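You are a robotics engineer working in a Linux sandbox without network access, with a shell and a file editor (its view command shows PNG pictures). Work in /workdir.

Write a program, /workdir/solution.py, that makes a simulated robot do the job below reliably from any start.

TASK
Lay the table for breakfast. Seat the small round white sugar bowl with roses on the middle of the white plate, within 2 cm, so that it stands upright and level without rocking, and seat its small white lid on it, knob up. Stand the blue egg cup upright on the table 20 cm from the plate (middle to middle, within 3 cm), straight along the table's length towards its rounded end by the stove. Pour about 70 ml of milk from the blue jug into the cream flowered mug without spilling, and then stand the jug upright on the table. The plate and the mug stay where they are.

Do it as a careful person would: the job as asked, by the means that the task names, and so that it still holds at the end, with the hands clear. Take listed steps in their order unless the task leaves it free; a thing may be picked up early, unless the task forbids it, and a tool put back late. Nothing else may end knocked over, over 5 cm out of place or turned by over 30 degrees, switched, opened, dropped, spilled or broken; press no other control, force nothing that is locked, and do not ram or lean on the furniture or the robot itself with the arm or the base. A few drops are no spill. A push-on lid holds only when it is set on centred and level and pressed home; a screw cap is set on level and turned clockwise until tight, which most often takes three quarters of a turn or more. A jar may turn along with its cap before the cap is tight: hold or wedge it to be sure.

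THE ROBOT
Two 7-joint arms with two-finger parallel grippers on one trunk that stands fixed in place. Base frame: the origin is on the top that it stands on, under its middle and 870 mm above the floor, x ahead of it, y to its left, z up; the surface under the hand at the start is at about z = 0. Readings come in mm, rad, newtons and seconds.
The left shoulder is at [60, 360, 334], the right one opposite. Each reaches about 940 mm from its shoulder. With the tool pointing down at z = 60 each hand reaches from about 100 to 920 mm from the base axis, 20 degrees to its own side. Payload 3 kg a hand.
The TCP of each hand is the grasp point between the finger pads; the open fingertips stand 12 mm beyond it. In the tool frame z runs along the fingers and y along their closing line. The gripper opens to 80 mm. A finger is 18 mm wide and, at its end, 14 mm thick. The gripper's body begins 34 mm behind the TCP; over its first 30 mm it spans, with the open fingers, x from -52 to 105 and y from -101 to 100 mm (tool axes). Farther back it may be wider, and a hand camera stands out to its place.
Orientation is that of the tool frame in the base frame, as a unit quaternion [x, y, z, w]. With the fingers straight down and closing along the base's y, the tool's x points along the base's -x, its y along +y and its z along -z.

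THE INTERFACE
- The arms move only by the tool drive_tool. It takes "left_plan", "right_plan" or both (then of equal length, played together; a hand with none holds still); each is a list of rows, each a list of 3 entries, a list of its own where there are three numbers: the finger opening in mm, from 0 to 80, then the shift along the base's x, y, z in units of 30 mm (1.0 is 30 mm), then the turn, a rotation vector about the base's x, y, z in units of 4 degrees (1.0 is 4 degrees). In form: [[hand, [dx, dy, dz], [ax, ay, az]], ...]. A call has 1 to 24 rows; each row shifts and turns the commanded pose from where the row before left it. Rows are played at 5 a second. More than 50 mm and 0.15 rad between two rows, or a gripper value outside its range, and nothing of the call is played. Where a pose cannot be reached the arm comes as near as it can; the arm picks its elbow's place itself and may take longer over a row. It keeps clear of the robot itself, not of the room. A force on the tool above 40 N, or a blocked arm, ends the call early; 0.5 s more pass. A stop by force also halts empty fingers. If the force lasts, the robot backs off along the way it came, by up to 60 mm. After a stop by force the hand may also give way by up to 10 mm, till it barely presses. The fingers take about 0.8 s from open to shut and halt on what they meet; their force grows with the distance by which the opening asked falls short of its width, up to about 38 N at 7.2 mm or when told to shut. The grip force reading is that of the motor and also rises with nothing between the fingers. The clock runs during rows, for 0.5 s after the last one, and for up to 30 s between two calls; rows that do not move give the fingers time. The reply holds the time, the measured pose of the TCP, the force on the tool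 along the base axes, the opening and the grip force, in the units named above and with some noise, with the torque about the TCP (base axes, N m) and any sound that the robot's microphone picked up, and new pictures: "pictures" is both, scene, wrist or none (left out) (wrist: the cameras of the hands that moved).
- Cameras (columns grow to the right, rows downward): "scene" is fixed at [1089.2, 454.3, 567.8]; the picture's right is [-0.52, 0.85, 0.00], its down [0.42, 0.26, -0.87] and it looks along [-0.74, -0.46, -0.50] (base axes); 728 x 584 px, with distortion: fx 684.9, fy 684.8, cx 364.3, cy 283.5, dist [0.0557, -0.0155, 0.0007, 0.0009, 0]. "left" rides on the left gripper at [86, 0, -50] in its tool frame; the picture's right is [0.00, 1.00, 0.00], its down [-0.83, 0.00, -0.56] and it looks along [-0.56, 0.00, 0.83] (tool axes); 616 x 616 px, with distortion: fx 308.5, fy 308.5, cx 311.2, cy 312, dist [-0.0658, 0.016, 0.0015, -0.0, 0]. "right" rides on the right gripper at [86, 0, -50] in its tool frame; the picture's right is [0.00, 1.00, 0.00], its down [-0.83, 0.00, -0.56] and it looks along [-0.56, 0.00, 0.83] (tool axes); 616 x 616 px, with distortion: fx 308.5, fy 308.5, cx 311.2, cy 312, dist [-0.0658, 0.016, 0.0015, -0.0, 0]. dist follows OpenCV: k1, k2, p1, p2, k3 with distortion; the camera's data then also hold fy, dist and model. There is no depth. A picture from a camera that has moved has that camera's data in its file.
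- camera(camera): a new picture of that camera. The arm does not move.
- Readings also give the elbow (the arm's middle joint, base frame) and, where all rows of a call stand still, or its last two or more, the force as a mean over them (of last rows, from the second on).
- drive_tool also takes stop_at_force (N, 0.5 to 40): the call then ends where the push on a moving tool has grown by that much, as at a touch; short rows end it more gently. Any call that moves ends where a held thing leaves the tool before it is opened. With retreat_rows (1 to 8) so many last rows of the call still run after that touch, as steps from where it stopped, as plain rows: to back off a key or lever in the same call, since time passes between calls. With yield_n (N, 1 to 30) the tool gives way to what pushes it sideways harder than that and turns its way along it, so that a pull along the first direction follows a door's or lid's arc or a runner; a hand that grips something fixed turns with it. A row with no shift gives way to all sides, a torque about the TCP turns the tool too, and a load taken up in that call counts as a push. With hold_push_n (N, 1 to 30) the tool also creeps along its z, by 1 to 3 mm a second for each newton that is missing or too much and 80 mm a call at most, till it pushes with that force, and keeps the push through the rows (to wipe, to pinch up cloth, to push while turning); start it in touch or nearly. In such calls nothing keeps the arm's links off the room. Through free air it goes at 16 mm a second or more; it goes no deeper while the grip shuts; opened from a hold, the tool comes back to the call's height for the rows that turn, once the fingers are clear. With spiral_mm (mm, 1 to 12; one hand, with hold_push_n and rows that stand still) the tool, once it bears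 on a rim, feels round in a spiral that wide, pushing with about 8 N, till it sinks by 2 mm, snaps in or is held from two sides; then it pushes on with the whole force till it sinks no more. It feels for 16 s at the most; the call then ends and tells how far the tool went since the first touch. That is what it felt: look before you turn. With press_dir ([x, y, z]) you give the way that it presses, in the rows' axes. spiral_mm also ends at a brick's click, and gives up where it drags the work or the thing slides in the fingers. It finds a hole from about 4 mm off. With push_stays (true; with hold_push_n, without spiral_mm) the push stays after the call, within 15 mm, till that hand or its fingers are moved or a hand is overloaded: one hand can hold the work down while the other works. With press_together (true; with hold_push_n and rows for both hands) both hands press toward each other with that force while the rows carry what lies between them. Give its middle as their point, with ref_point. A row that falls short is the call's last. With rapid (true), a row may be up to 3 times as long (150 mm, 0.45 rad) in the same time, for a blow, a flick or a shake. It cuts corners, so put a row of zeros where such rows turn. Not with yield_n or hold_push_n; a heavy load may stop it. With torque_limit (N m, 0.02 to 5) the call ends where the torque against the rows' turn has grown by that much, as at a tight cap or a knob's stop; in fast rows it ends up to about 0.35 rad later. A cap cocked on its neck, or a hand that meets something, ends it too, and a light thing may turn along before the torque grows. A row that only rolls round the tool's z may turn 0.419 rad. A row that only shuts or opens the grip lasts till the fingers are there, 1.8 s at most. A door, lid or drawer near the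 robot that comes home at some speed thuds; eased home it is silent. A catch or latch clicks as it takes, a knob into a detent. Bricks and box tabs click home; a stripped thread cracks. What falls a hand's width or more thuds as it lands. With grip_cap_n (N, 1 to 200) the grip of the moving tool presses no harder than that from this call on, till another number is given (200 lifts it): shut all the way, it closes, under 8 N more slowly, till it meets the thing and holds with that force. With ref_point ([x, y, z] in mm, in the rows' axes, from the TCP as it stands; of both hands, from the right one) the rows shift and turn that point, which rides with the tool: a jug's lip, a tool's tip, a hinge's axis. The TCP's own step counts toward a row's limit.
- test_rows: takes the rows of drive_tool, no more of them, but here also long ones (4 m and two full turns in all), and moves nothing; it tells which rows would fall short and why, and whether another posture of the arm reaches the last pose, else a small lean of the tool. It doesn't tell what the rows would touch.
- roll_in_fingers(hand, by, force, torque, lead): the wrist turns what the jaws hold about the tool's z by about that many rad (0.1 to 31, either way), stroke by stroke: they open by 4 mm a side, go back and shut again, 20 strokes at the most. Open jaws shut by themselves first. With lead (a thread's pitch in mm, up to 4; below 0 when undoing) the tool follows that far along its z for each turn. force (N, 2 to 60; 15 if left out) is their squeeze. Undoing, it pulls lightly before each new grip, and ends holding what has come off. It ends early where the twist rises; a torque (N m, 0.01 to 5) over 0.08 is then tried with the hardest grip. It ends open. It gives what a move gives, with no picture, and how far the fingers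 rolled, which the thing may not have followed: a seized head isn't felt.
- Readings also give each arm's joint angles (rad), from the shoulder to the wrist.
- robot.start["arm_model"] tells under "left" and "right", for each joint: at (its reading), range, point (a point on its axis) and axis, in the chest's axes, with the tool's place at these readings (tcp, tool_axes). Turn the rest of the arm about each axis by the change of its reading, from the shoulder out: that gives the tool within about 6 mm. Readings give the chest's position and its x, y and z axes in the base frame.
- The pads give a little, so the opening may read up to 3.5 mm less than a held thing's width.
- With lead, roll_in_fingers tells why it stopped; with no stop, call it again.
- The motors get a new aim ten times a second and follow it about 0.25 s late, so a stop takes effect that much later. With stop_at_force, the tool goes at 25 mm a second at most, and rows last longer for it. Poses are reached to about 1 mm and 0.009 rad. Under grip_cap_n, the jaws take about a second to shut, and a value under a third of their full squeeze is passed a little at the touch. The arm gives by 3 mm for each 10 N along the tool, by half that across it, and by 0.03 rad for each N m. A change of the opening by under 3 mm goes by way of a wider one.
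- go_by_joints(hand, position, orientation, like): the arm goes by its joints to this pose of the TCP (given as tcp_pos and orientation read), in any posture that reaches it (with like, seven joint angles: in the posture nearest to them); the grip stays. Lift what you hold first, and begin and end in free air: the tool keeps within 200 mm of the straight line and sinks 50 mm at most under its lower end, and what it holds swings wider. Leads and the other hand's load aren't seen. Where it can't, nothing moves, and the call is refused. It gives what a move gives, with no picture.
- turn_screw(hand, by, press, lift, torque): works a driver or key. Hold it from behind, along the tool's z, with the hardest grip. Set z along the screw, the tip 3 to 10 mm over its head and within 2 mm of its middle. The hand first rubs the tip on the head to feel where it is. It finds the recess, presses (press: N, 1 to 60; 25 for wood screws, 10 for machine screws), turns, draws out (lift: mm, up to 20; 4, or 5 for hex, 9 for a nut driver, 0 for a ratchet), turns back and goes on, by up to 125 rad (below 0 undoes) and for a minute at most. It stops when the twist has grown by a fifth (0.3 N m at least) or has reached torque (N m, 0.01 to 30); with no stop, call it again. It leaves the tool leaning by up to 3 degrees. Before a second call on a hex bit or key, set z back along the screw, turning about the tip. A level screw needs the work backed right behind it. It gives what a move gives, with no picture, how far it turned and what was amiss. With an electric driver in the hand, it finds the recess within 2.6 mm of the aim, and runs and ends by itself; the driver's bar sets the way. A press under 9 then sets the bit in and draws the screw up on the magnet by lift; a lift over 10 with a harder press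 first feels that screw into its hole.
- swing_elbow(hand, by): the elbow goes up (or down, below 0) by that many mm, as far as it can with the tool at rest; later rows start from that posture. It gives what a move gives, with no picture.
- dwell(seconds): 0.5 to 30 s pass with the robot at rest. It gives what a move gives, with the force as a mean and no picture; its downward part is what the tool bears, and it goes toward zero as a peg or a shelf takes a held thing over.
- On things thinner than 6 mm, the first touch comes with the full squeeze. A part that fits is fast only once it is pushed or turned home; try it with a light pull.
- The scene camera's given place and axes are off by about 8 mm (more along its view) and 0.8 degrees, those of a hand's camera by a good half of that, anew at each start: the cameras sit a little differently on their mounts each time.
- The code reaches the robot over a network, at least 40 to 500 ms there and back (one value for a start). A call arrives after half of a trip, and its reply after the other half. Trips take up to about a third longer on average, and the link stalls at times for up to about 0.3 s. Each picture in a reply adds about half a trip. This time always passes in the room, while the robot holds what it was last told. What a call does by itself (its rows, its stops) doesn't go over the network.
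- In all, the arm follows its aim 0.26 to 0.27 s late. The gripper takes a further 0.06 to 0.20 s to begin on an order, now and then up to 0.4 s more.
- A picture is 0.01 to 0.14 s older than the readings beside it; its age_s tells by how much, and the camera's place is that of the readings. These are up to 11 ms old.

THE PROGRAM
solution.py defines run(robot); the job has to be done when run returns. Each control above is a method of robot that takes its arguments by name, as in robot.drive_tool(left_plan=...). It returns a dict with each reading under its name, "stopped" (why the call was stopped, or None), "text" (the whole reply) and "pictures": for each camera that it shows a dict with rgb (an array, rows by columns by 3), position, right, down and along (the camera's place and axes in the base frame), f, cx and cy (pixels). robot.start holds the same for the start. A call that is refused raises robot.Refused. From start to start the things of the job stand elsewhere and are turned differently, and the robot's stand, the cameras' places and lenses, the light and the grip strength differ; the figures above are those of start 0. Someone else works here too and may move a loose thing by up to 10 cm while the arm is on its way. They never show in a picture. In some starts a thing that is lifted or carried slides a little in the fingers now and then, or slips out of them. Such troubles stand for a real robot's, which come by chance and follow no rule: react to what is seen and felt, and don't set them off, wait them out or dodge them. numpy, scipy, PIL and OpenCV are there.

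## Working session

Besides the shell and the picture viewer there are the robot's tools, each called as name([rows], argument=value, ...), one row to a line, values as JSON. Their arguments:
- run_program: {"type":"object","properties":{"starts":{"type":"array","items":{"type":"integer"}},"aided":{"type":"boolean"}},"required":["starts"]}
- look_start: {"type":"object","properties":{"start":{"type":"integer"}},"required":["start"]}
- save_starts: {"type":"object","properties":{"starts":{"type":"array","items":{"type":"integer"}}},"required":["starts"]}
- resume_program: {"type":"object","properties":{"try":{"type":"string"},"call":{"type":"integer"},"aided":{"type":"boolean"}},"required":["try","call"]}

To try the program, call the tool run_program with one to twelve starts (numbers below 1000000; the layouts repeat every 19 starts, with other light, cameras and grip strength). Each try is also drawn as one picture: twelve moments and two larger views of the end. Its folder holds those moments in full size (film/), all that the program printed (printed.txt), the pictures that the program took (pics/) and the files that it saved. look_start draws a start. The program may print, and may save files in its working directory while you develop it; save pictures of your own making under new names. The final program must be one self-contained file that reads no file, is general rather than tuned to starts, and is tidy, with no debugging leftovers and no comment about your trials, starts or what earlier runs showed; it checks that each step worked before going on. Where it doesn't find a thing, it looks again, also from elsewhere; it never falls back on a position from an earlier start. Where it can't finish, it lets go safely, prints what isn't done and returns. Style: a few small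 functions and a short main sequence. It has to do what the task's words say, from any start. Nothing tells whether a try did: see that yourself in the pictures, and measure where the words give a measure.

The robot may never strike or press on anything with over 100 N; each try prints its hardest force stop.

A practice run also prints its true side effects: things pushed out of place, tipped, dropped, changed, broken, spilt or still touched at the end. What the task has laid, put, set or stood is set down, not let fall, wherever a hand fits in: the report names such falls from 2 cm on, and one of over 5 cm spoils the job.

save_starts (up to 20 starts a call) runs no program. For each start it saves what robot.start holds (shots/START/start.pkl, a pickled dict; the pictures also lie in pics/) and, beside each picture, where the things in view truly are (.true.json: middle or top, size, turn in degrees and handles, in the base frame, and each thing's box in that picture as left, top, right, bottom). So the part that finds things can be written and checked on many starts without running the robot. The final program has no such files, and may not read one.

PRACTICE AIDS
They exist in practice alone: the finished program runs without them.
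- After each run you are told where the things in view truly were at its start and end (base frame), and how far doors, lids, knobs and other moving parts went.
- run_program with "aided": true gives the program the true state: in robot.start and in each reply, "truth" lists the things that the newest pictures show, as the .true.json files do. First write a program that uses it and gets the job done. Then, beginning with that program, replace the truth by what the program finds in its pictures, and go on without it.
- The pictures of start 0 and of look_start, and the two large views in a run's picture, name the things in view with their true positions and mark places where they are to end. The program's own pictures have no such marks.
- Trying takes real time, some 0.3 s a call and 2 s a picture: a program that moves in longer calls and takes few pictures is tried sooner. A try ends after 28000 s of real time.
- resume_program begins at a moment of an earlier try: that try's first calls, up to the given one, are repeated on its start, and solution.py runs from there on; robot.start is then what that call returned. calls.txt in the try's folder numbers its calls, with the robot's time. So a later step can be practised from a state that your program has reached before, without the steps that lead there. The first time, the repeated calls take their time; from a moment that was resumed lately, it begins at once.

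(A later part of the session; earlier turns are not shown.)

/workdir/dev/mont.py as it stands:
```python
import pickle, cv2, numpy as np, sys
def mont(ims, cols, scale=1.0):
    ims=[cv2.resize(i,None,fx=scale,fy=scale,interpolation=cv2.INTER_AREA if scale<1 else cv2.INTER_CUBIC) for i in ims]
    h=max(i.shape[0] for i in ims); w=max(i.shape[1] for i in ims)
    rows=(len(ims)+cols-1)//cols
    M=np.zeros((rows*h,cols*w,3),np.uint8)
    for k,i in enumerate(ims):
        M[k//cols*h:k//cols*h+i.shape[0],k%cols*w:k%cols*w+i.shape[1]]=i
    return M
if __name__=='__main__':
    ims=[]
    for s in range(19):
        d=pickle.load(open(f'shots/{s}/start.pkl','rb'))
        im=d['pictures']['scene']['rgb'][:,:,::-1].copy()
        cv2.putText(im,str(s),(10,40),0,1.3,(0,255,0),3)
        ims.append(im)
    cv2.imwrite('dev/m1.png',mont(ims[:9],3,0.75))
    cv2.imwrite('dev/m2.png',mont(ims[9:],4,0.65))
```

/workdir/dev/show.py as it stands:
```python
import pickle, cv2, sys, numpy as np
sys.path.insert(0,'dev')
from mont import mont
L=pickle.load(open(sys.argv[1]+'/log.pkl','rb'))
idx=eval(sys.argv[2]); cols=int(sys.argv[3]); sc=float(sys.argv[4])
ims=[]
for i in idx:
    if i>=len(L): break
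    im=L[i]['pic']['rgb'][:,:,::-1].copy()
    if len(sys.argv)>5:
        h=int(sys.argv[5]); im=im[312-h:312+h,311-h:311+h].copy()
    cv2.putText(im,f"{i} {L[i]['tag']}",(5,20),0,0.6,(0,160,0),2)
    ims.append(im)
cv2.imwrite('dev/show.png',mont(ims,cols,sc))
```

run_program(starts=[0], aided=true)

```text
start 0: the program ran to its end; ended at 240 s after 65 calls; force stops 0; side effects: none; picture: runs/016_start0/film.png
truly, at the start (base frame, mm): rose sugar bowl middle [330.0, -481.0, 39.0], turned 155.0 degrees; side plate top [332.0, -149.0, 6.0], turned -180.0 degrees; sugar bowl lid middle [364.0, -340.0, 21.0], turned 121.0 degrees; egg cup middle [530.0, 69.0, 31.0], turned 0.0 degrees; work table top [250.0, -40.0, 0.0], turned -180.0 degrees; milk jug middle [314.0, 202.0, 50.0], turned -175.0 degrees; flowered mug middle [514.0, 369.0, 32.0], turned 129.0 degrees; side plate middle [332.0, -149.0, 10.0], turned -180.0 degrees
truly, at the end (base frame, mm): rose sugar bowl middle [330.0, -481.0, 39.0], turned 155.0 degrees; side plate top [332.0, -149.0, 6.0], turned -180.0 degrees; sugar bowl lid middle [364.0, -340.0, 21.0], turned 121.0 degrees; egg cup middle [530.0, 69.0, 31.0], turned 0.0 degrees; work table top [250.0, -40.0, 0.0], turned -180.0 degrees; milk jug middle [309.0, 207.0, 50.0], turned -178.0 degrees; flowered mug middle [514.0, 369.0, 32.0], turned 129.0 degrees
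right jump t 1.4 [-0.2  0.1 -0.4] [-0.461, -0.827, -0.014, 2.564, -0.007, 1.401, -0.469] None
left t 8.9 err [ 0.7 -0.6  0.9] 0.24 F [0.5, -0.9, -0.2] w 20.4 [0.656, -0.316, -0.073, 3.032, -0.775, 0.55, -0.902]
left fingers 0 -> 6.1 22.1 [0.1, 0.1, -0.1] None
-1.0
left t 25.6 err [-0.6  0.  -0.2] 0.4 F [0.1, 0.1, -3.5] w 6.5 [0.602, 0.038, -0.361, 2.445, -0.3, 0.93, -0.6]
1.0
full [0.02, 0.01, -3.6]
30.0
tilt 40 40 [-0.05, -0.05, -3.53] 6.5 None
tilt 43 43 [-0.03, -0.01, -3.55] 6.5 None
tilt 46 46 [0.02, 0.01, -3.64] 6.5 None
tilt 49 49 [0.0, 0.0, -3.54] 6.5 None
tilt 52 52 [-0.02, 0.01, -3.59] 6.5 None
tilt 55 55 [-0.05, -0.03, -3.54] 6.5 None
tilt 58 58 [0.01, -0.04, -3.68] 6.5 None
tilt 61 61 [-0.03, -0.02, -3.34] 6.5 None
tilt 64 64 [0.0, 0.04, -3.19] 6.5 None
tilt 67 67 [-0.17, -0.08, -3.12] 6.5 None
tilt 70 70 [0.01, -0.02, -3.01] 6.5 None
tilt 73 73 [-0.05, 0.03, -2.82] 6.5 None
   TRUE mug [514.0, 369.0, 32.0] 129.0 0 {}
[0.141, 0.482, -0.356, 2.04, 0.723, 1.658, -1.833]
after [0.01, 0.02, -2.89]
-2.0
   TRUE jug [309.0, 207.0, 50.0] -178.0 0 {}
left jump t 239.1 [ 0. -0.  0.] [0.007, 0.346, 0.003, 1.913, 0.005, 1.408, 0.009] None
   TRUE mug [514.0, 369.0, 32.0] 129.0 0 {}
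```

```bash
cd /workdir
python3 dev/show.py runs/016_start0 "[0,1,3,4,9,13,16,17,19,20]" 5 0.6
```

```text
(no output)
```

View /workdir/dev/show.png

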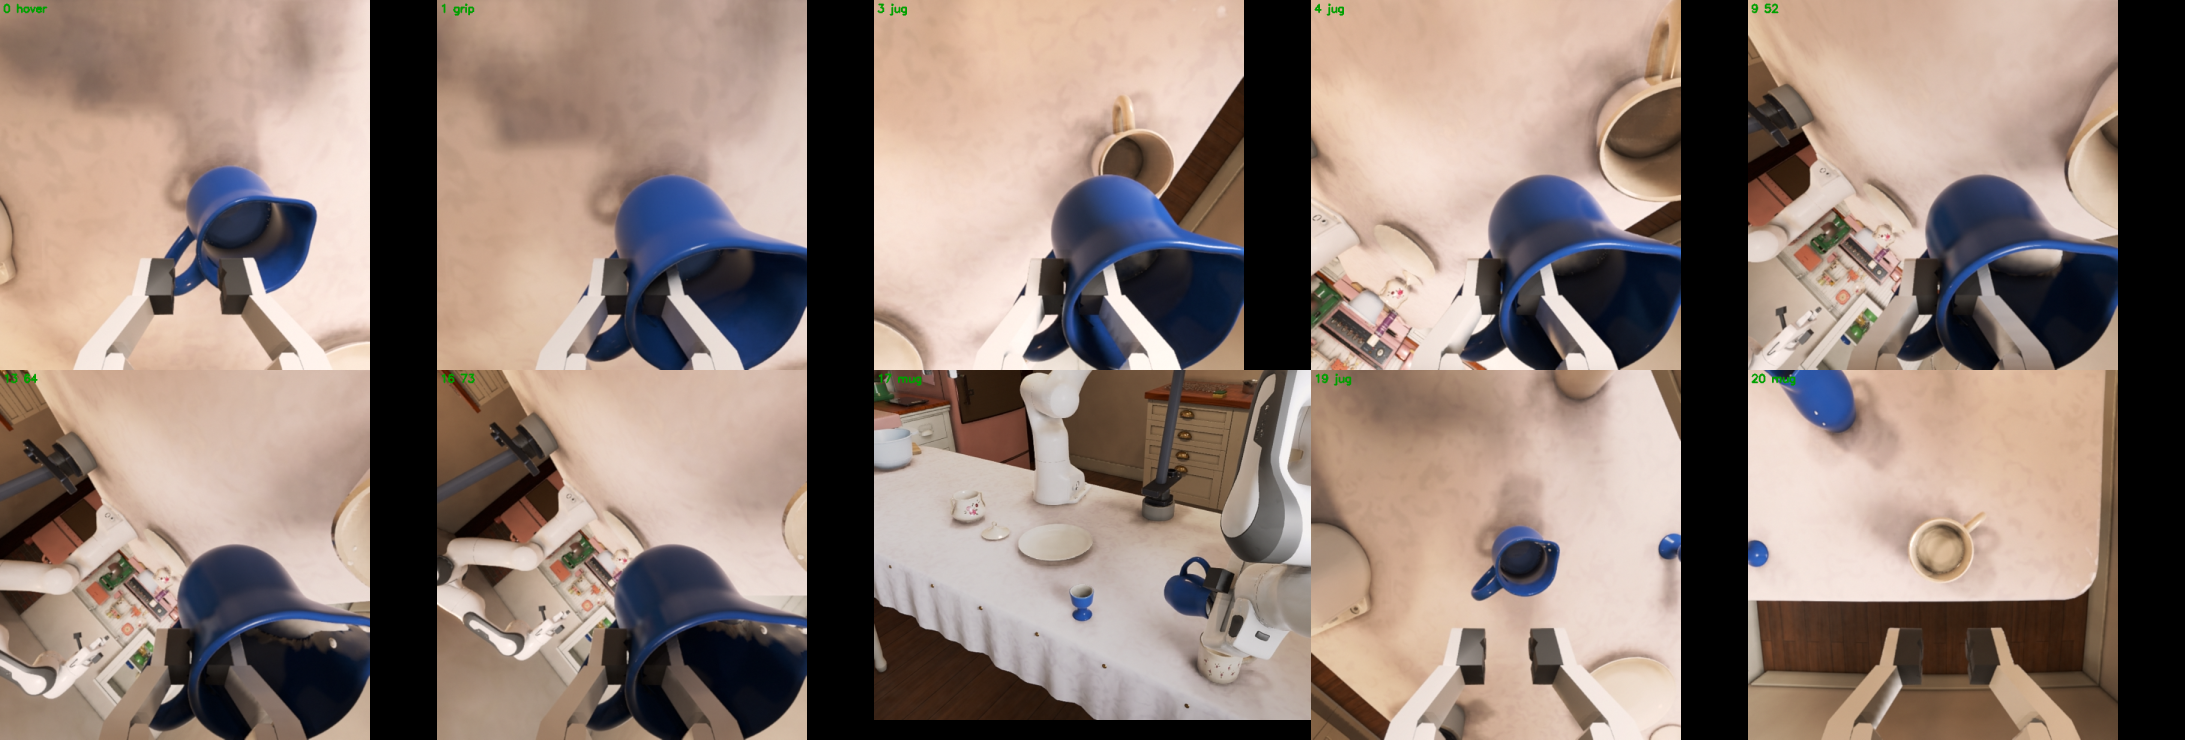

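```bash
cd /workdir; ls; echo ------; cat dev/base.py; echo ------; cat dev/e3.py
```

```text
dev
pics
runs
shots
solution.py
start0
------
import numpy as np, pickle
from scipy.spatial.transform import Rotation as Rot
DOWN = Rot.from_quat([0, 1, 0, 0]); Z = np.array([0, 0, 1.])
SPIN = [0., 0.]
def aim(yaw, lean=0.0):
    return Rot.from_euler('ZYZ', [yaw, lean, SPIN[0]], degrees=True) * Rot.from_euler('y', SPIN[1], degrees=True) * DOWN
def wrap(a, m=360): return (a + m / 2) % m - m / 2
def U(a): return np.array([np.cos(np.radians(a)), np.sin(np.radians(a)), 0])
class Bot:
    def __init__(s, robot):
        s.r = robot; s.now = robot.start; s.grip = {'left': 80., 'right': 80.}; s.log = []; s.yaw = {'left': 0., 'right': 0.}
    def pose(s, h):
        return np.array(s.now[h + '_tcp_pos'], float), Rot.from_quat(s.now[h + '_orientation'])
    def move(s, h, p, yaw=None, lean=0., grip=None, step=40., turn=7., still=0, strict=True, quiet=False, **kw):
        p0, R0 = s.pose(h); y0, l0, r0 = (R0 * aim(0).inv()).as_euler('ZYX', degrees=True); y0 = s.yaw[h] + wrap(y0 - s.yaw[h])
        yaw = s.yaw[h] if yaw is None else yaw; p = np.array(p, float)
        if grip is not None: s.grip[h] = grip
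        n = int(max(1, np.ceil(max(np.linalg.norm(p - p0) / step, np.linalg.norm([yaw - y0, lean - l0, r0]) / turn))))
        wt = np.ones(n + 2); wt[0] = wt[-1] = .5; ks = np.cumsum(wt) / wt.sum()
        P = [p0] + [p0 + k * (p - p0) for k in ks]; R = [R0] + [Rot.from_euler('ZYX', [y0 + k * (yaw - y0), l0 + k * (lean - l0), r0 * (1 - k)], degrees=True) * aim(0) for k in ks]
        rows = [[s.grip[h], list((P[i + 1] - P[i]) / 30), list((R[i + 1] * R[i].inv()).as_rotvec(degrees=True) / 4)] for i in range(len(ks))] + [[s.grip[h], [0, 0, 0], [0, 0, 0]]] * still
        for i in range(0, len(rows), 24):
            s.now = s.r.drive_tool(**{h + '_plan': rows[i:i + 24]}, **kw)
            if s.now['stopped']:
                if not quiet or 'as was asked' not in s.now['stopped']: print('STOPPED', s.now['stopped'][:90]); break
        q, Q = s.pose(h); e = np.degrees((Q * R[-1].inv()).magnitude()); s.yaw[h] = yaw
        if not quiet: print(h, 't', s.now['time'], 'err', np.round(q - p, 1), round(e, 2), 'F', s.now[h + '_contact_force'], 'w', s.now[h + '_width'], s.now[h + '_joint angles'])
        if 'stop_at_force' not in kw and (e > 2 or np.linalg.norm(q - p) > 6):
            print('SHORT', np.round(q - p), e, s.now[h + '_joint angles'])
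            if strict: s.save(); raise SystemExit
        return s.now
    def jump(s, h, p, yaw, lean=0.):
        sg = 1 if h == 'right' else -1; R = aim(yaw, lean)
        w = np.array(p) - R.apply([0, 0, 210]) - [60, -360 * sg, 334]; az = np.degrees(np.arctan2(w[1], w[0]))
        j7 = wrap(sg * (az - yaw) + 45) - 45
        s.now = s.r.go_by_joints(hand=h, position=list(map(float, p)), orientation=list(R.as_quat()), like=[np.radians(sg * az), 0, 0, 2.1, 0, 1.2, np.radians(j7)])
        s.yaw[h] = az - sg * j7
        print(h, 'jump t', s.now['time'], np.round(s.pose(h)[0] - p, 1), s.now[h + '_joint angles'], s.now['stopped'])
    def fingers(s, h, g, n=1, **kw):
        s.grip[h] = g
        s.now = s.r.drive_tool(**{h + '_plan': [[g, [0, 0, 0], [0, 0, 0]]] * n}, **kw)
        if g == 0: print(h, 'fingers', g, '->', s.now[h + '_width'], s.now[h + '_grasp_force'], s.now[h + '_contact_force'], s.now['stopped'])
    def snap(s, h, tag='', cam=None):
        r = s.r.camera(camera=cam or h)
        pic = r['pictures'][cam or h]
        s.log.append(dict(tag=tag, cam=cam or h, pic=pic, tcp=s.now[h + '_tcp_pos'], quat=s.now[h + '_orientation'], truth=r.get('truth'), width=s.now[h + '_width']))
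        return r
    def weigh(s, h, t):
        s.now = s.r.dwell(seconds=t); return s.now[h + '_mean force']
    def tr(s, k, h, cam=None):
        r = s.snap(h, k, cam); t = things(r)[k][2]; print('   TRUE', k, t['centre'], t['yaw'], t['tilt'], {a: t[a] for a in t if a not in ('centre', 'yaw', 'tilt', 'foot_top_z', 'size', 'name', 'handles')}); return things(r)
    def save(s):
        pickle.dump(s.log, open('log.pkl', 'wb'))
def things(reply):
    T = {}
    for t in reply['truth']:
        k = {'rose sugar bowl': 'bowl', 'sugar bowl lid': 'lid', 'egg cup': 'cup', 'milk jug': 'jug', 'flowered mug': 'mug', 'side plate': 'plate', 'work table': 'table'}.get(t['name'], t['name'])
        T[k] = (np.array(t.get('centre', t.get('top')), float), t['yaw'], t)
    return T
def jugtilt(b, h):
    t = things(b.snap(h, 'jug'))['jug'][2]; d = np.array(t['handles'][0]) - t['centre']
    s = np.degrees(np.arctan2(d[2], np.hypot(d[0], d[1])) - np.arctan2(14, 53))
    return float(np.sign(s) * t['tilt']), t
------
def run(robot):
    b = Bot(robot); T = things(robot.start); h = 'left'
    p, yaw, _ = T['jug']; sp = wrap(yaw + 180); j = p * [1, 1, 0] + 16.5 * U(sp)
    m = T['mug'][0] * [1, 1, 0] - 19.5 * U(T['mug'][1]); pd = 70; al = -40
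    b.jump('right', [330, -500, 420], 0)
    b.move(h, j + 230 * Z + [40, -40, 0], -120, quiet=True)
    SPIN[:] = [-130, 20]; b.yaw[h] = 0
    gl = 29 * U(180 + al) + 82 * Z - aim(0).apply([0, 0, 3.5]); g = j + Rot.from_euler('z', sp, degrees=True).apply(gl); Y = sp
    b.move(h, g + 45 * Z, Y, grip=20); b.move(h, g + 40 * Z, Y, quiet=True); b.snap(h, 'hover')
    b.move(h, g, Y, stop_at_force=4, quiet=True)
    b.fingers(h, 0, grip_cap_n=22); b.snap(h, 'grip')
    b.move(h, g + 90 * Z, Y, step=10, quiet=True); print(jugtilt(b, h)[0])
    def at(tilt, height):
        Q = Rot.from_euler('ZY', [pd, tilt], degrees=True)
        lip = m - 8 * U(pd) + height * Z
        return lip + Q.apply(gl - [41, 0, 100]), pd, tilt
    b.move(h, *at(0, 190), step=15); print(jugtilt(b, h)[0])
    print('full', b.weigh(h, 20))
    b.move(h, *at(15, 165), step=10, turn=3, quiet=True)
    b.move(h, *at(30, 135), step=10, turn=3, quiet=True); a = jugtilt(b, h)[0]; print(a)
    if a < 22: b.save(); return
    for t in range(40, 90, 3):
        b.move(h, *at(t, max(94, 135 - (t - 30) * 2)), step=10, turn=2, quiet=True)
        f = b.weigh(h, 8); print('tilt', t, things(b.snap(h, str(t)))['jug'][2]['tilt'], f, b.now[h + '_width'], b.now.get('sound'))
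        if t == 40: f0 = f[2]
        if f[2] - f0 > .62: break
    b.tr('mug', h, 'scene'); print(b.now[h + '_joint angles'])
    b.move(h, *at(30, 135), step=10, turn=4, quiet=True)
    b.move(h, *at(0, 190), step=15, quiet=True)
    print('after', b.weigh(h, 20)); print(jugtilt(b, h)[0])
    b.move(h, g + 90 * Z, Y, step=15, quiet=True); b.move(h, g + 15 * Z, Y, step=15, quiet=True); b.move(h, g - 10 * Z, Y, stop_at_force=4, quiet=True)
    b.fingers(h, 20); b.move(h, g + 130 * Z, Y, step=15, quiet=True); b.tr('jug', h)
    SPIN[:] = [0, 0]; b.jump(h, m + [40, 0, 200], 0, 30); b.tr('mug', h)
    b.save()
```

```bash
cd /workdir; cat dev/vis0.py; echo ------; cat dev/kin.py; echo ------; cat dev/t1.py; echo -----; cat dev/tab.py; echo ----; cat dev/show.py; echo ----; cat dev/mont.py; python dev/tab.py
```

```text
import numpy as np, cv2, pickle
from scipy.spatial.transform import Rotation as Rot
from scipy.optimize import least_squares
from scipy.ndimage import map_coordinates
def project(pic, pts, off=np.zeros(6)):
    A=np.array([pic['right'],pic['down'],pic['along']])
    q=Rot.from_rotvec(off[3:]*0.001).apply(((np.asarray(pts,float)-pic['position'])@A.T-off[:3]).reshape(-1,3)).reshape(np.shape(pts))
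    x,y=q[...,0]/q[...,2],q[...,1]/q[...,2]
    k1,k2,p1,p2,k3=pic['dist']; r2=x*x+y*y; g=1+r2*(k1+r2*(k2+r2*k3))
    return np.stack([pic['cx']+pic['f']*(x*g+2*p1*x*y+p2*(r2+2*x*x)),pic['cy']+pic['fy']*(y*g+p1*(r2+2*y*y)+2*p2*x*y)],-1)
def ring(c,r,z,n=90):
    a=np.linspace(0,2*np.pi,n,endpoint=False)
    r=np.asarray(r,float)[...,None]
    return np.stack([c[0]+r*np.cos(a),c[1]+r*np.sin(a),z+0*r*a],-1)
def sample(im,uv):
    return cv2.remap(im,uv[...,0].astype(np.float32),uv[...,1].astype(np.float32),cv2.INTER_CUBIC)
def polar(pic,c,r,z,off,w=6,n=180):
    rs=np.arange(r-w,r+w+.01,.25)
    uv=project(pic,ring(c,rs,z,n),off)
    return rs,sample(pic['rgb'].astype(np.float32),uv)
def overlay(pic,c,prof,off,half=90,k=5,extra=None):
    u=project(pic,np.array([c[0],c[1],np.mean([z for r,z in prof])]),off)
    M=np.array([[k,0,k*(half-u[0])],[0,k,k*(half-u[1])]])
    im=cv2.warpAffine(pic['rgb'][:,:,::-1],M,(2*half*k,2*half*k),flags=cv2.INTER_CUBIC)
    for r,z in prof:
        for p in project(pic,ring(c,r,z,72),off):
            q=M@np.r_[p,1]; cv2.circle(im,(int(round(q[0])),int(round(q[1]))),1,(0,200,0),-1)
    if extra is not None:
        for p in project(pic,extra,off):
            q=M@np.r_[p,1]; cv2.circle(im,(int(round(q[0])),int(round(q[1]))),2,(0,0,255),-1)
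    return im
def edges(pic,c,r,z,off,w):
    rs,P=polar(pic,c,r,z,off,w,120)
    P=cv2.GaussianBlur(P,(0,0),sigmaX=1,sigmaY=1.5)
    G=np.linalg.norm(np.gradient(P,axis=0),axis=2)
    i=G[1:-1].argmax(0)+1; a=np.linspace(0,2*np.pi,120,endpoint=False)
    pts=np.c_[c[0]+rs[i]*np.cos(a),c[1]+rs[i]*np.sin(a),z+0*a]
    return project(pic,pts,off),G.max(0)
def unproject(pic,uv,z,off):
    K=np.array([[pic['f'],0,pic['cx']],[0,pic['fy'],pic['cy']],[0,0,1]])
    xy=cv2.undistortPoints(uv.reshape(-1,1,2).astype(float),K,np.array(pic['dist'],float)).reshape(-1,2)
    A=np.array([pic['right'],pic['down'],pic['along']])
    d=Rot.from_rotvec(-off[3:]*.001).apply(np.c_[xy,np.ones(len(xy))])@A
    o=pic['position']+off[:3]@A
    return o+d*((z-o[2])/d[:,2:])
------
import numpy as np
from scipy.spatial.transform import Rotation as Rot
class Kin:
    def __init__(s, start, h):
        m = start['arm_model'][h]; c = np.array(start['chest position'])
        s.at = np.array(m['at']); s.lo, s.hi = np.array(m['range']).T
        s.pt = np.array(m['point']) + c; s.ax = np.array(m['axis']); s.ax /= np.linalg.norm(s.ax, axis=1)[:, None]
        s.tcp = np.array(m['tcp']) + c; s.R0 = np.array(m['tool_axes']).T
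        s.K = np.array([np.cross(np.eye(3), a) for a in s.ax]); s.K2 = s.K @ s.K
    def fk(s, q):
        R, t = np.eye(3), np.zeros(3); P = []; A = []
        d = q - s.at; Q = np.eye(3) + np.sin(d)[:, None, None] * s.K + (1 - np.cos(d))[:, None, None] * s.K2
        for i in range(7):
            P.append(R @ s.pt[i] + t); A.append(R @ s.ax[i])
            R = R @ Q[i]; t = P[-1] - R @ s.pt[i]
        return R @ s.tcp + t, R @ s.R0, np.array(P), np.array(A)
    def ik(s, p, R, q, it=60):
        q = np.array(q, float); mid, half = (s.lo + s.hi) / 2, (s.hi - s.lo) / 2
        for k in range(it):
            x, Q, P, A = s.fk(q)
            e = np.r_[(p - x) / 300, Rot.from_matrix(R @ Q.T).as_rotvec()]
            J = np.r_[np.cross(A, x - P).T / 300, A.T]
            Ji = J.T @ np.linalg.inv(J @ J.T + 1e-3 * np.eye(6))
            u = (q - mid) / half
            dq = Ji @ e + (np.eye(7) - Ji @ J) @ (-0.5 * u ** 5 - .1 * q * [0, 0, 1, 0, 1, 0, 0]) * (k < it - 5)
            q = np.clip(q + dq * min(1, .3 / (abs(dq).max() + 1e-9)), s.lo, s.hi)
        return q, np.linalg.norm(e), min((q - s.lo).min(), (s.hi - q).min())
------
import sys; sys.path.insert(0,'dev')
from vis0 import *; from mont import mont
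L=pickle.load(open('runs/003_start0/log.pkl','rb'))
C={'bowl':[330,-481],'lid':[364,-340],'plate':[332,-149]}
RZ={'bowl':[38,77.],'lid':[40,4.],'plate':[99.5,19.5]}
names=list(C); use=[0,1,2,3,5,6,7,8,10,11,12]
x=np.r_[np.zeros(6),np.ravel([C[k]+RZ[k] for k in names])]; x0=x.copy()
for w in [6,4,3,2,1.5,1.5]:
    E=[]
    for i in use:
        j=6+4*names.index(L[i]['tag']); E.append((L[i]['pic'],j,edges(L[i]['pic'],x[j:j+2],x[j+2],x[j+3],x[:6],w)[0]))
    def res(x):
        return np.concatenate([np.linalg.norm(unproject(p,uv,x[j+3],x[:6])[:,:2]-x[j:j+2],axis=1)-x[j+2] for p,j,uv in E]+[x[:6]*.02,[(x[9]-77)*3,(x[17]-19.5)*3]])
    s=least_squares(res,x,loss='cauchy',f_scale=.5); x=s.x
    print(w,np.round(x,1),np.median(abs(s.fun)))
np.save('dev/off_r0.npy',x)
prof=[(38,77),(35,68),(35,60),(39,48),(44,37),(47,26),(44,15),(35,8)]
ims=[overlay(L[i]['pic'],x[6:8],prof,x[:6],90,4) for i in (3,4)]
ims+=[overlay(L[i]['pic'],x[10:12],[(x[12],x[13]),(2,30),(0,42)],x[:6],60,6) for i in (8,)]
cv2.imwrite('dev/show.png',mont(ims,3,.85))
-----
import pickle, json, numpy as np
for s in range(19):
    d=pickle.load(open(f'shots/{s}/start.pkl','rb'))
    T={}
    for c in ['scene','left','right']:
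        for t in json.load(open(f'shots/{s}/pics/000_{c}.true.json'))['things']:
            if 'centre' in t: T[t['name']]=t
            elif t['name']=='work table': T['table']=t
    print(s,'L',d['left_tcp_pos'],'R',d['right_tcp_pos'],'cam',d['pictures']['scene']['position'],d['pictures']['scene']['f'],d['pictures']['left']['f'],d['pictures']['left']['rgb'].shape)
    print('    ',' | '.join(f"{k.split()[-1]} {t.get('centre',t.get('top'))[0]:.0f},{t.get('centre',t.get('top'))[1]:.0f},{t.get('centre',t.get('top'))[2]:.0f} y{t['yaw']:.0f}" for k,t in sorted(T.items())))
    if s in (0,1,2,3): print('    ',[(k,t['size']) for k,t in T.items()])
----
import pickle, cv2, sys, numpy as np
sys.path.insert(0,'dev')
from mont import mont
L=pickle.load(open(sys.argv[1]+'/log.pkl','rb'))
idx=eval(sys.argv[2]); cols=int(sys.argv[3]); sc=float(sys.argv[4])
ims=[]
for i in idx:
    if i>=len(L): break
    im=L[i]['pic']['rgb'][:,:,::-1].copy()
    if len(sys.argv)>5:
        h=int(sys.argv[5]); im=im[312-h:312+h,311-h:311+h].copy()
    cv2.putText(im,f"{i} {L[i]['tag']}",(5,20),0,0.6,(0,160,0),2)
    ims.append(im)
cv2.imwrite('dev/show.png',mont(ims,cols,sc))
----
import pickle, cv2, numpy as np, sys
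def mont(ims, cols, scale=1.0):
    ims=[cv2.resize(i,None,fx=scale,fy=scale,interpolation=cv2.INTER_AREA if scale<1 else cv2.INTER_CUBIC) for i in ims]
    h=max(i.shape[0] for i in ims); w=max(i.shape[1] for i in ims)
    rows=(len(ims)+cols-1)//cols
    M=np.zeros((rows*h,cols*w,3),np.uint8)
    for k,i in enumerate(ims):
        M[k//cols*h:k//cols*h+i.shape[0],k%cols*w:k%cols*w+i.shape[1]]=i
    return M
if __name__=='__main__':
    ims=[]
    for s in range(19):
        d=pickle.load(open(f'shots/{s}/start.pkl','rb'))
        im=d['pictures']['scene']['rgb'][:,:,::-1].copy()
        cv2.putText(im,str(s),(10,40),0,1.3,(0,255,0),3)
        ims.append(im)
    cv2.imwrite('dev/m1.png',mont(ims[:9],3,0.75))
    cv2.imwrite('dev/m2.png',mont(ims[9:],4,0.65))
0 L [558.1, 43.4, 343.5] R [405.7, -438.5, 364.5] cam [1089.2  454.3  567.8] 684.9 308.5 (616, 616, 3)
     cup 530,69,31 y0 | mug 514,369,32 y129 | jug 314,202,50 y-175 | bowl 330,-481,39 y155 | plate 332,-149,10 y-180 | lid 364,-340,21 y121 | table 250,-40,0 y-180
     [('rose sugar bowl', [111.0, 94.0, 78.0]), ('sugar bowl lid', [80.0, 80.0, 42.0]), ('egg cup', [50.0, 50.0, 62.0]), ('table', [640.0, 1200.0]), ('milk jug', [115.0, 75.0, 100.0]), ('flowered mug', [111.0, 72.0, 64.0]), ('side plate', [200.0, 197.0, 20.0])]
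1 L [483.0, 45.6, 375.7] R [437.3, -315.0, 381.4] cam [899.1 638.4 368.9] 673.9 308.5 (616, 616, 3)
     cup 483,-162,31 y169 | mug 489,293,32 y120 | jug 254,195,50 y89 | bowl 232,-306,39 y140 | plate 337,-42,10 y-180 | lid 520,-391,21 y-92 | table 200,10,0 y-180
     [('rose sugar bowl', [111.0, 94.0, 78.0]), ('sugar bowl lid', [80.0, 80.0, 42.0]), ('egg cup', [50.0, 50.0, 62.0]), ('table', [640.0, 1200.0]), ('milk jug', [115.0, 75.0, 100.0]), ('flowered mug', [111.0, 72.0, 64.0]), ('side plate', [200.0, 197.0, 20.0])]
2 L [482.8, -48.1, 383.8] R [68.6, -779.8, 301.9] cam [1162.7 -484.4  451.5] 649.3 308.5 (616, 616, 3)
     cup 525,-354,31 y-78 | mug 458,-88,32 y-35 | jug 74,-139,50 y-11 | bowl 214,-600,39 y-136 | lid 412,-590,21 y22 | table 250,-190,0 y-180
     [('rose sugar bowl', [111.0, 94.0, 78.0]), ('sugar bowl lid', [80.0, 80.0, 42.0]), ('egg cup', [50.0, 50.0, 62.0]), ('table', [640.0, 1200.0]), ('milk jug', [115.0, 75.0, 100.0]), ('flowered mug', [111.0, 72.0, 64.0])]
3 L [555.1, -20.6, 361.9] R [460.7, -350.3, 331.9] cam [616.4 641.3 523.8] 738.3 308.5 (616, 616, 3)
     cup 504,-55,31 y-120 | mug 336,225,32 y88 | jug 192,136,50 y38 | bowl 233,-294,39 y103 | plate 285,-118,10 y-180 | lid 426,-293,21 y-74 | table 250,60,0 y-180
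     [('rose sugar bowl', [111.0, 94.0, 78.0]), ('sugar bowl lid', [80.0, 80.0, 42.0]), ('egg cup', [50.0, 50.0, 62.0]), ('table', [640.0, 1200.0]), ('milk jug', [115.0, 75.0, 100.0]), ('flowered mug', [111.0, 72.0, 64.0]), ('side plate', [200.0, 197.0, 20.0])]
4 L [327.0, 463.3, 320.1] R [575.2, 40.9, 303.7] cam [1261.  -301.8  665.4] 792.1 308.5 (616, 616, 3)
     cup 524,195,31 y125 | mug 446,620,32 y4 | jug 52,616,50 y-8 | bowl 166,77,39 y-97 | plate 290,301,10 y180 | lid 523,45,21 y-100 | table 250,110,0 y180
5 L [512.4, 284.8, 395.8] R [567.0, -157.7, 319.3] cam [1186.2  271.9  443.6] 563.3 308.5 (616, 616, 3)
     cup 440,152,31 y-1 | mug 555,400,32 y72 | jug 298,515,50 y-51 | bowl 403,-288,39 y-71 | lid 350,-141,21 y82 | table 250,60,0 y-180
6 L [449.0, 295.9, 394.0] R [547.7, -168.7, 368.4] cam [244.6 985.  335.4] 753.6 308.5 (616, 616, 3)
     cup 335,-42,31 y170 | mug 256,-389,32 y-125 | jug 509,-324,50 y145 | bowl 244,457,39 y-124 | plate 478,-44,10 y0 | lid 407,341,21 y103 | table 250,-10,0 y0
7 L [483.3, -43.6, 368.8] R [340.5, -444.7, 402.0] cam [1034.2  329.7  559.8] 731.0 308.5 (616, 616, 3)
     cup 522,-292,31 y102 | mug 416,74,32 y-48 | jug 322,239,50 y-25 | bowl 270,-344,39 y-22 | plate 285,-140,10 y-180 | lid 387,-477,21 y-176 | table 250,60,0 y-180
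8 L [496.0, 166.7, 334.6] R [634.5, -249.9, 397.8] cam [1169.   400.9  365.3] 544.8 308.5 (616, 616, 3)
     cup 205,-40,31 y-111 | mug 305,-245,32 y161 | jug 311,-420,50 y16 | bowl 445,408,39 y-69 | plate 465,-78,10 y0 | lid 301,-60,21 y-100 | table 250,-110,0 y0
9 L [485.0, -15.5, 338.3] R [68.8, -779.9, 310.6] cam [ 997.3 -939.7  556. ] 561.1 308.5 (616, 616, 3)
     cup 412,-76,31 y-78 | mug 549,-35,32 y113 | jug 176,63,50 y15 | bowl 230,-595,39 y16 | lid 549,-503,21 y122 | table 250,-190,0 y-180
10 L [610.0, 158.2, 322.4] R [486.0, -217.6, 385.2] cam [296.6 954.8 425. ] 792.1 308.5 (616, 616, 3)
     cup 542,-71,31 y-52 | mug 553,142,32 y-36 | jug 439,403,50 y100 | bowl 93,-196,39 y-142 | lid 386,-328,21 y-105 | table 250,110,0 y-180
11 L [455.4, 493.8, 386.4] R [481.1, 63.2, 390.5] cam [1192.9   67.6  594.7] 525.5 308.5 (616, 616, 3)
     cup 507,151,31 y-159 | mug 478,559,32 y-139 | jug 298,657,50 y-156 | bowl 277,82,39 y-40 | plate 321,367,10 y180 | lid 417,-224,21 y-3
12 L [555.7, 67.3, 324.3] R [463.7, -486.2, 308.5] cam [1047.2  433.7  582.1] 532.3 308.5 (616, 616, 3)
     cup 434,-117,31 y83 | mug 486,105,32 y-151 | jug 283,427,50 y114 | bowl 503,-465,39 y173 | lid 517,-345,21 y71 | table 200,-40,0 y-180
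13 L [439.9, 346.2, 332.2] R [572.6, -26.7, 298.0] cam [ 904.7 -491.4  459.6] 665.7 308.5 (616, 616, 3)
     cup 343,76,31 y46 | mug 372,410,32 y-49 | jug 284,601,50 y105 | bowl 224,-146,39 y110 | lid 417,-189,21 y71 | table 250,60,0 y180
14 L [338.5, 302.8, 389.6] R [338.3, -303.1, 389.4] cam [ 649.5 -823.   418. ] 792.1 308.5 (616, 616, 3)
     cup 391,-74,31 y111 | mug 393,184,32 y-48 | jug 18,215,50 y-133 | bowl 339,-373,39 y-150 | lid 286,-237,21 y154 | table 200,-40,0 y180
15 L [424.3, 445.4, 396.5] R [556.5, -59.4, 319.2] cam [1237.4 -811.7  680.2] 777.9 308.5 (616, 616, 3)
     cup 256,135,31 y64 | mug 183,-5,32 y36 | jug 403,-385,50 y-6 | bowl 511,414,39 y88 | plate 408,2,10 y0 | lid 333,335,21 y107 | table 250,90,0 y0
16 L [556.9, -57.2, 308.3] R [418.3, -555.1, 373.1] cam [1183.7 -677.1  424.5] 573.2 308.5 (616, 616, 3)
     cup 464,-263,31 y-5 | mug 558,110,32 y68 | jug 199,193,50 y34 | bowl 366,-626,39 y-79 | plate 279,-115,10 y-180 | lid 348,-440,21 y164
17 L [372.1, 470.3, 327.7] R [480.1, 70.1, 379.6] cam [ 972.  -278.1  595.3] 586.8 308.5 (616, 616, 3)
     cup 436,90,31 y-141 | mug 471,387,32 y-55 | jug 254,499,50 y72 | bowl 25,-152,39 y-45 | lid 336,-136,21 y-163 | table 200,60,0 y180
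18 L [480.2, 68.9, 390.5] R [465.2, -259.5, 376.4] cam [1115.8  173.   536.7] 528.6 308.5 (616, 616, 3)
     cup 485,103,31 y125 | mug 287,119,32 y131 | jug 358,431,50 y-34 | bowl 289,-272,39 y141 | plate 328,-68,10 y180 | lid 447,-340,21 y103 | table 250,10,0 y180
```

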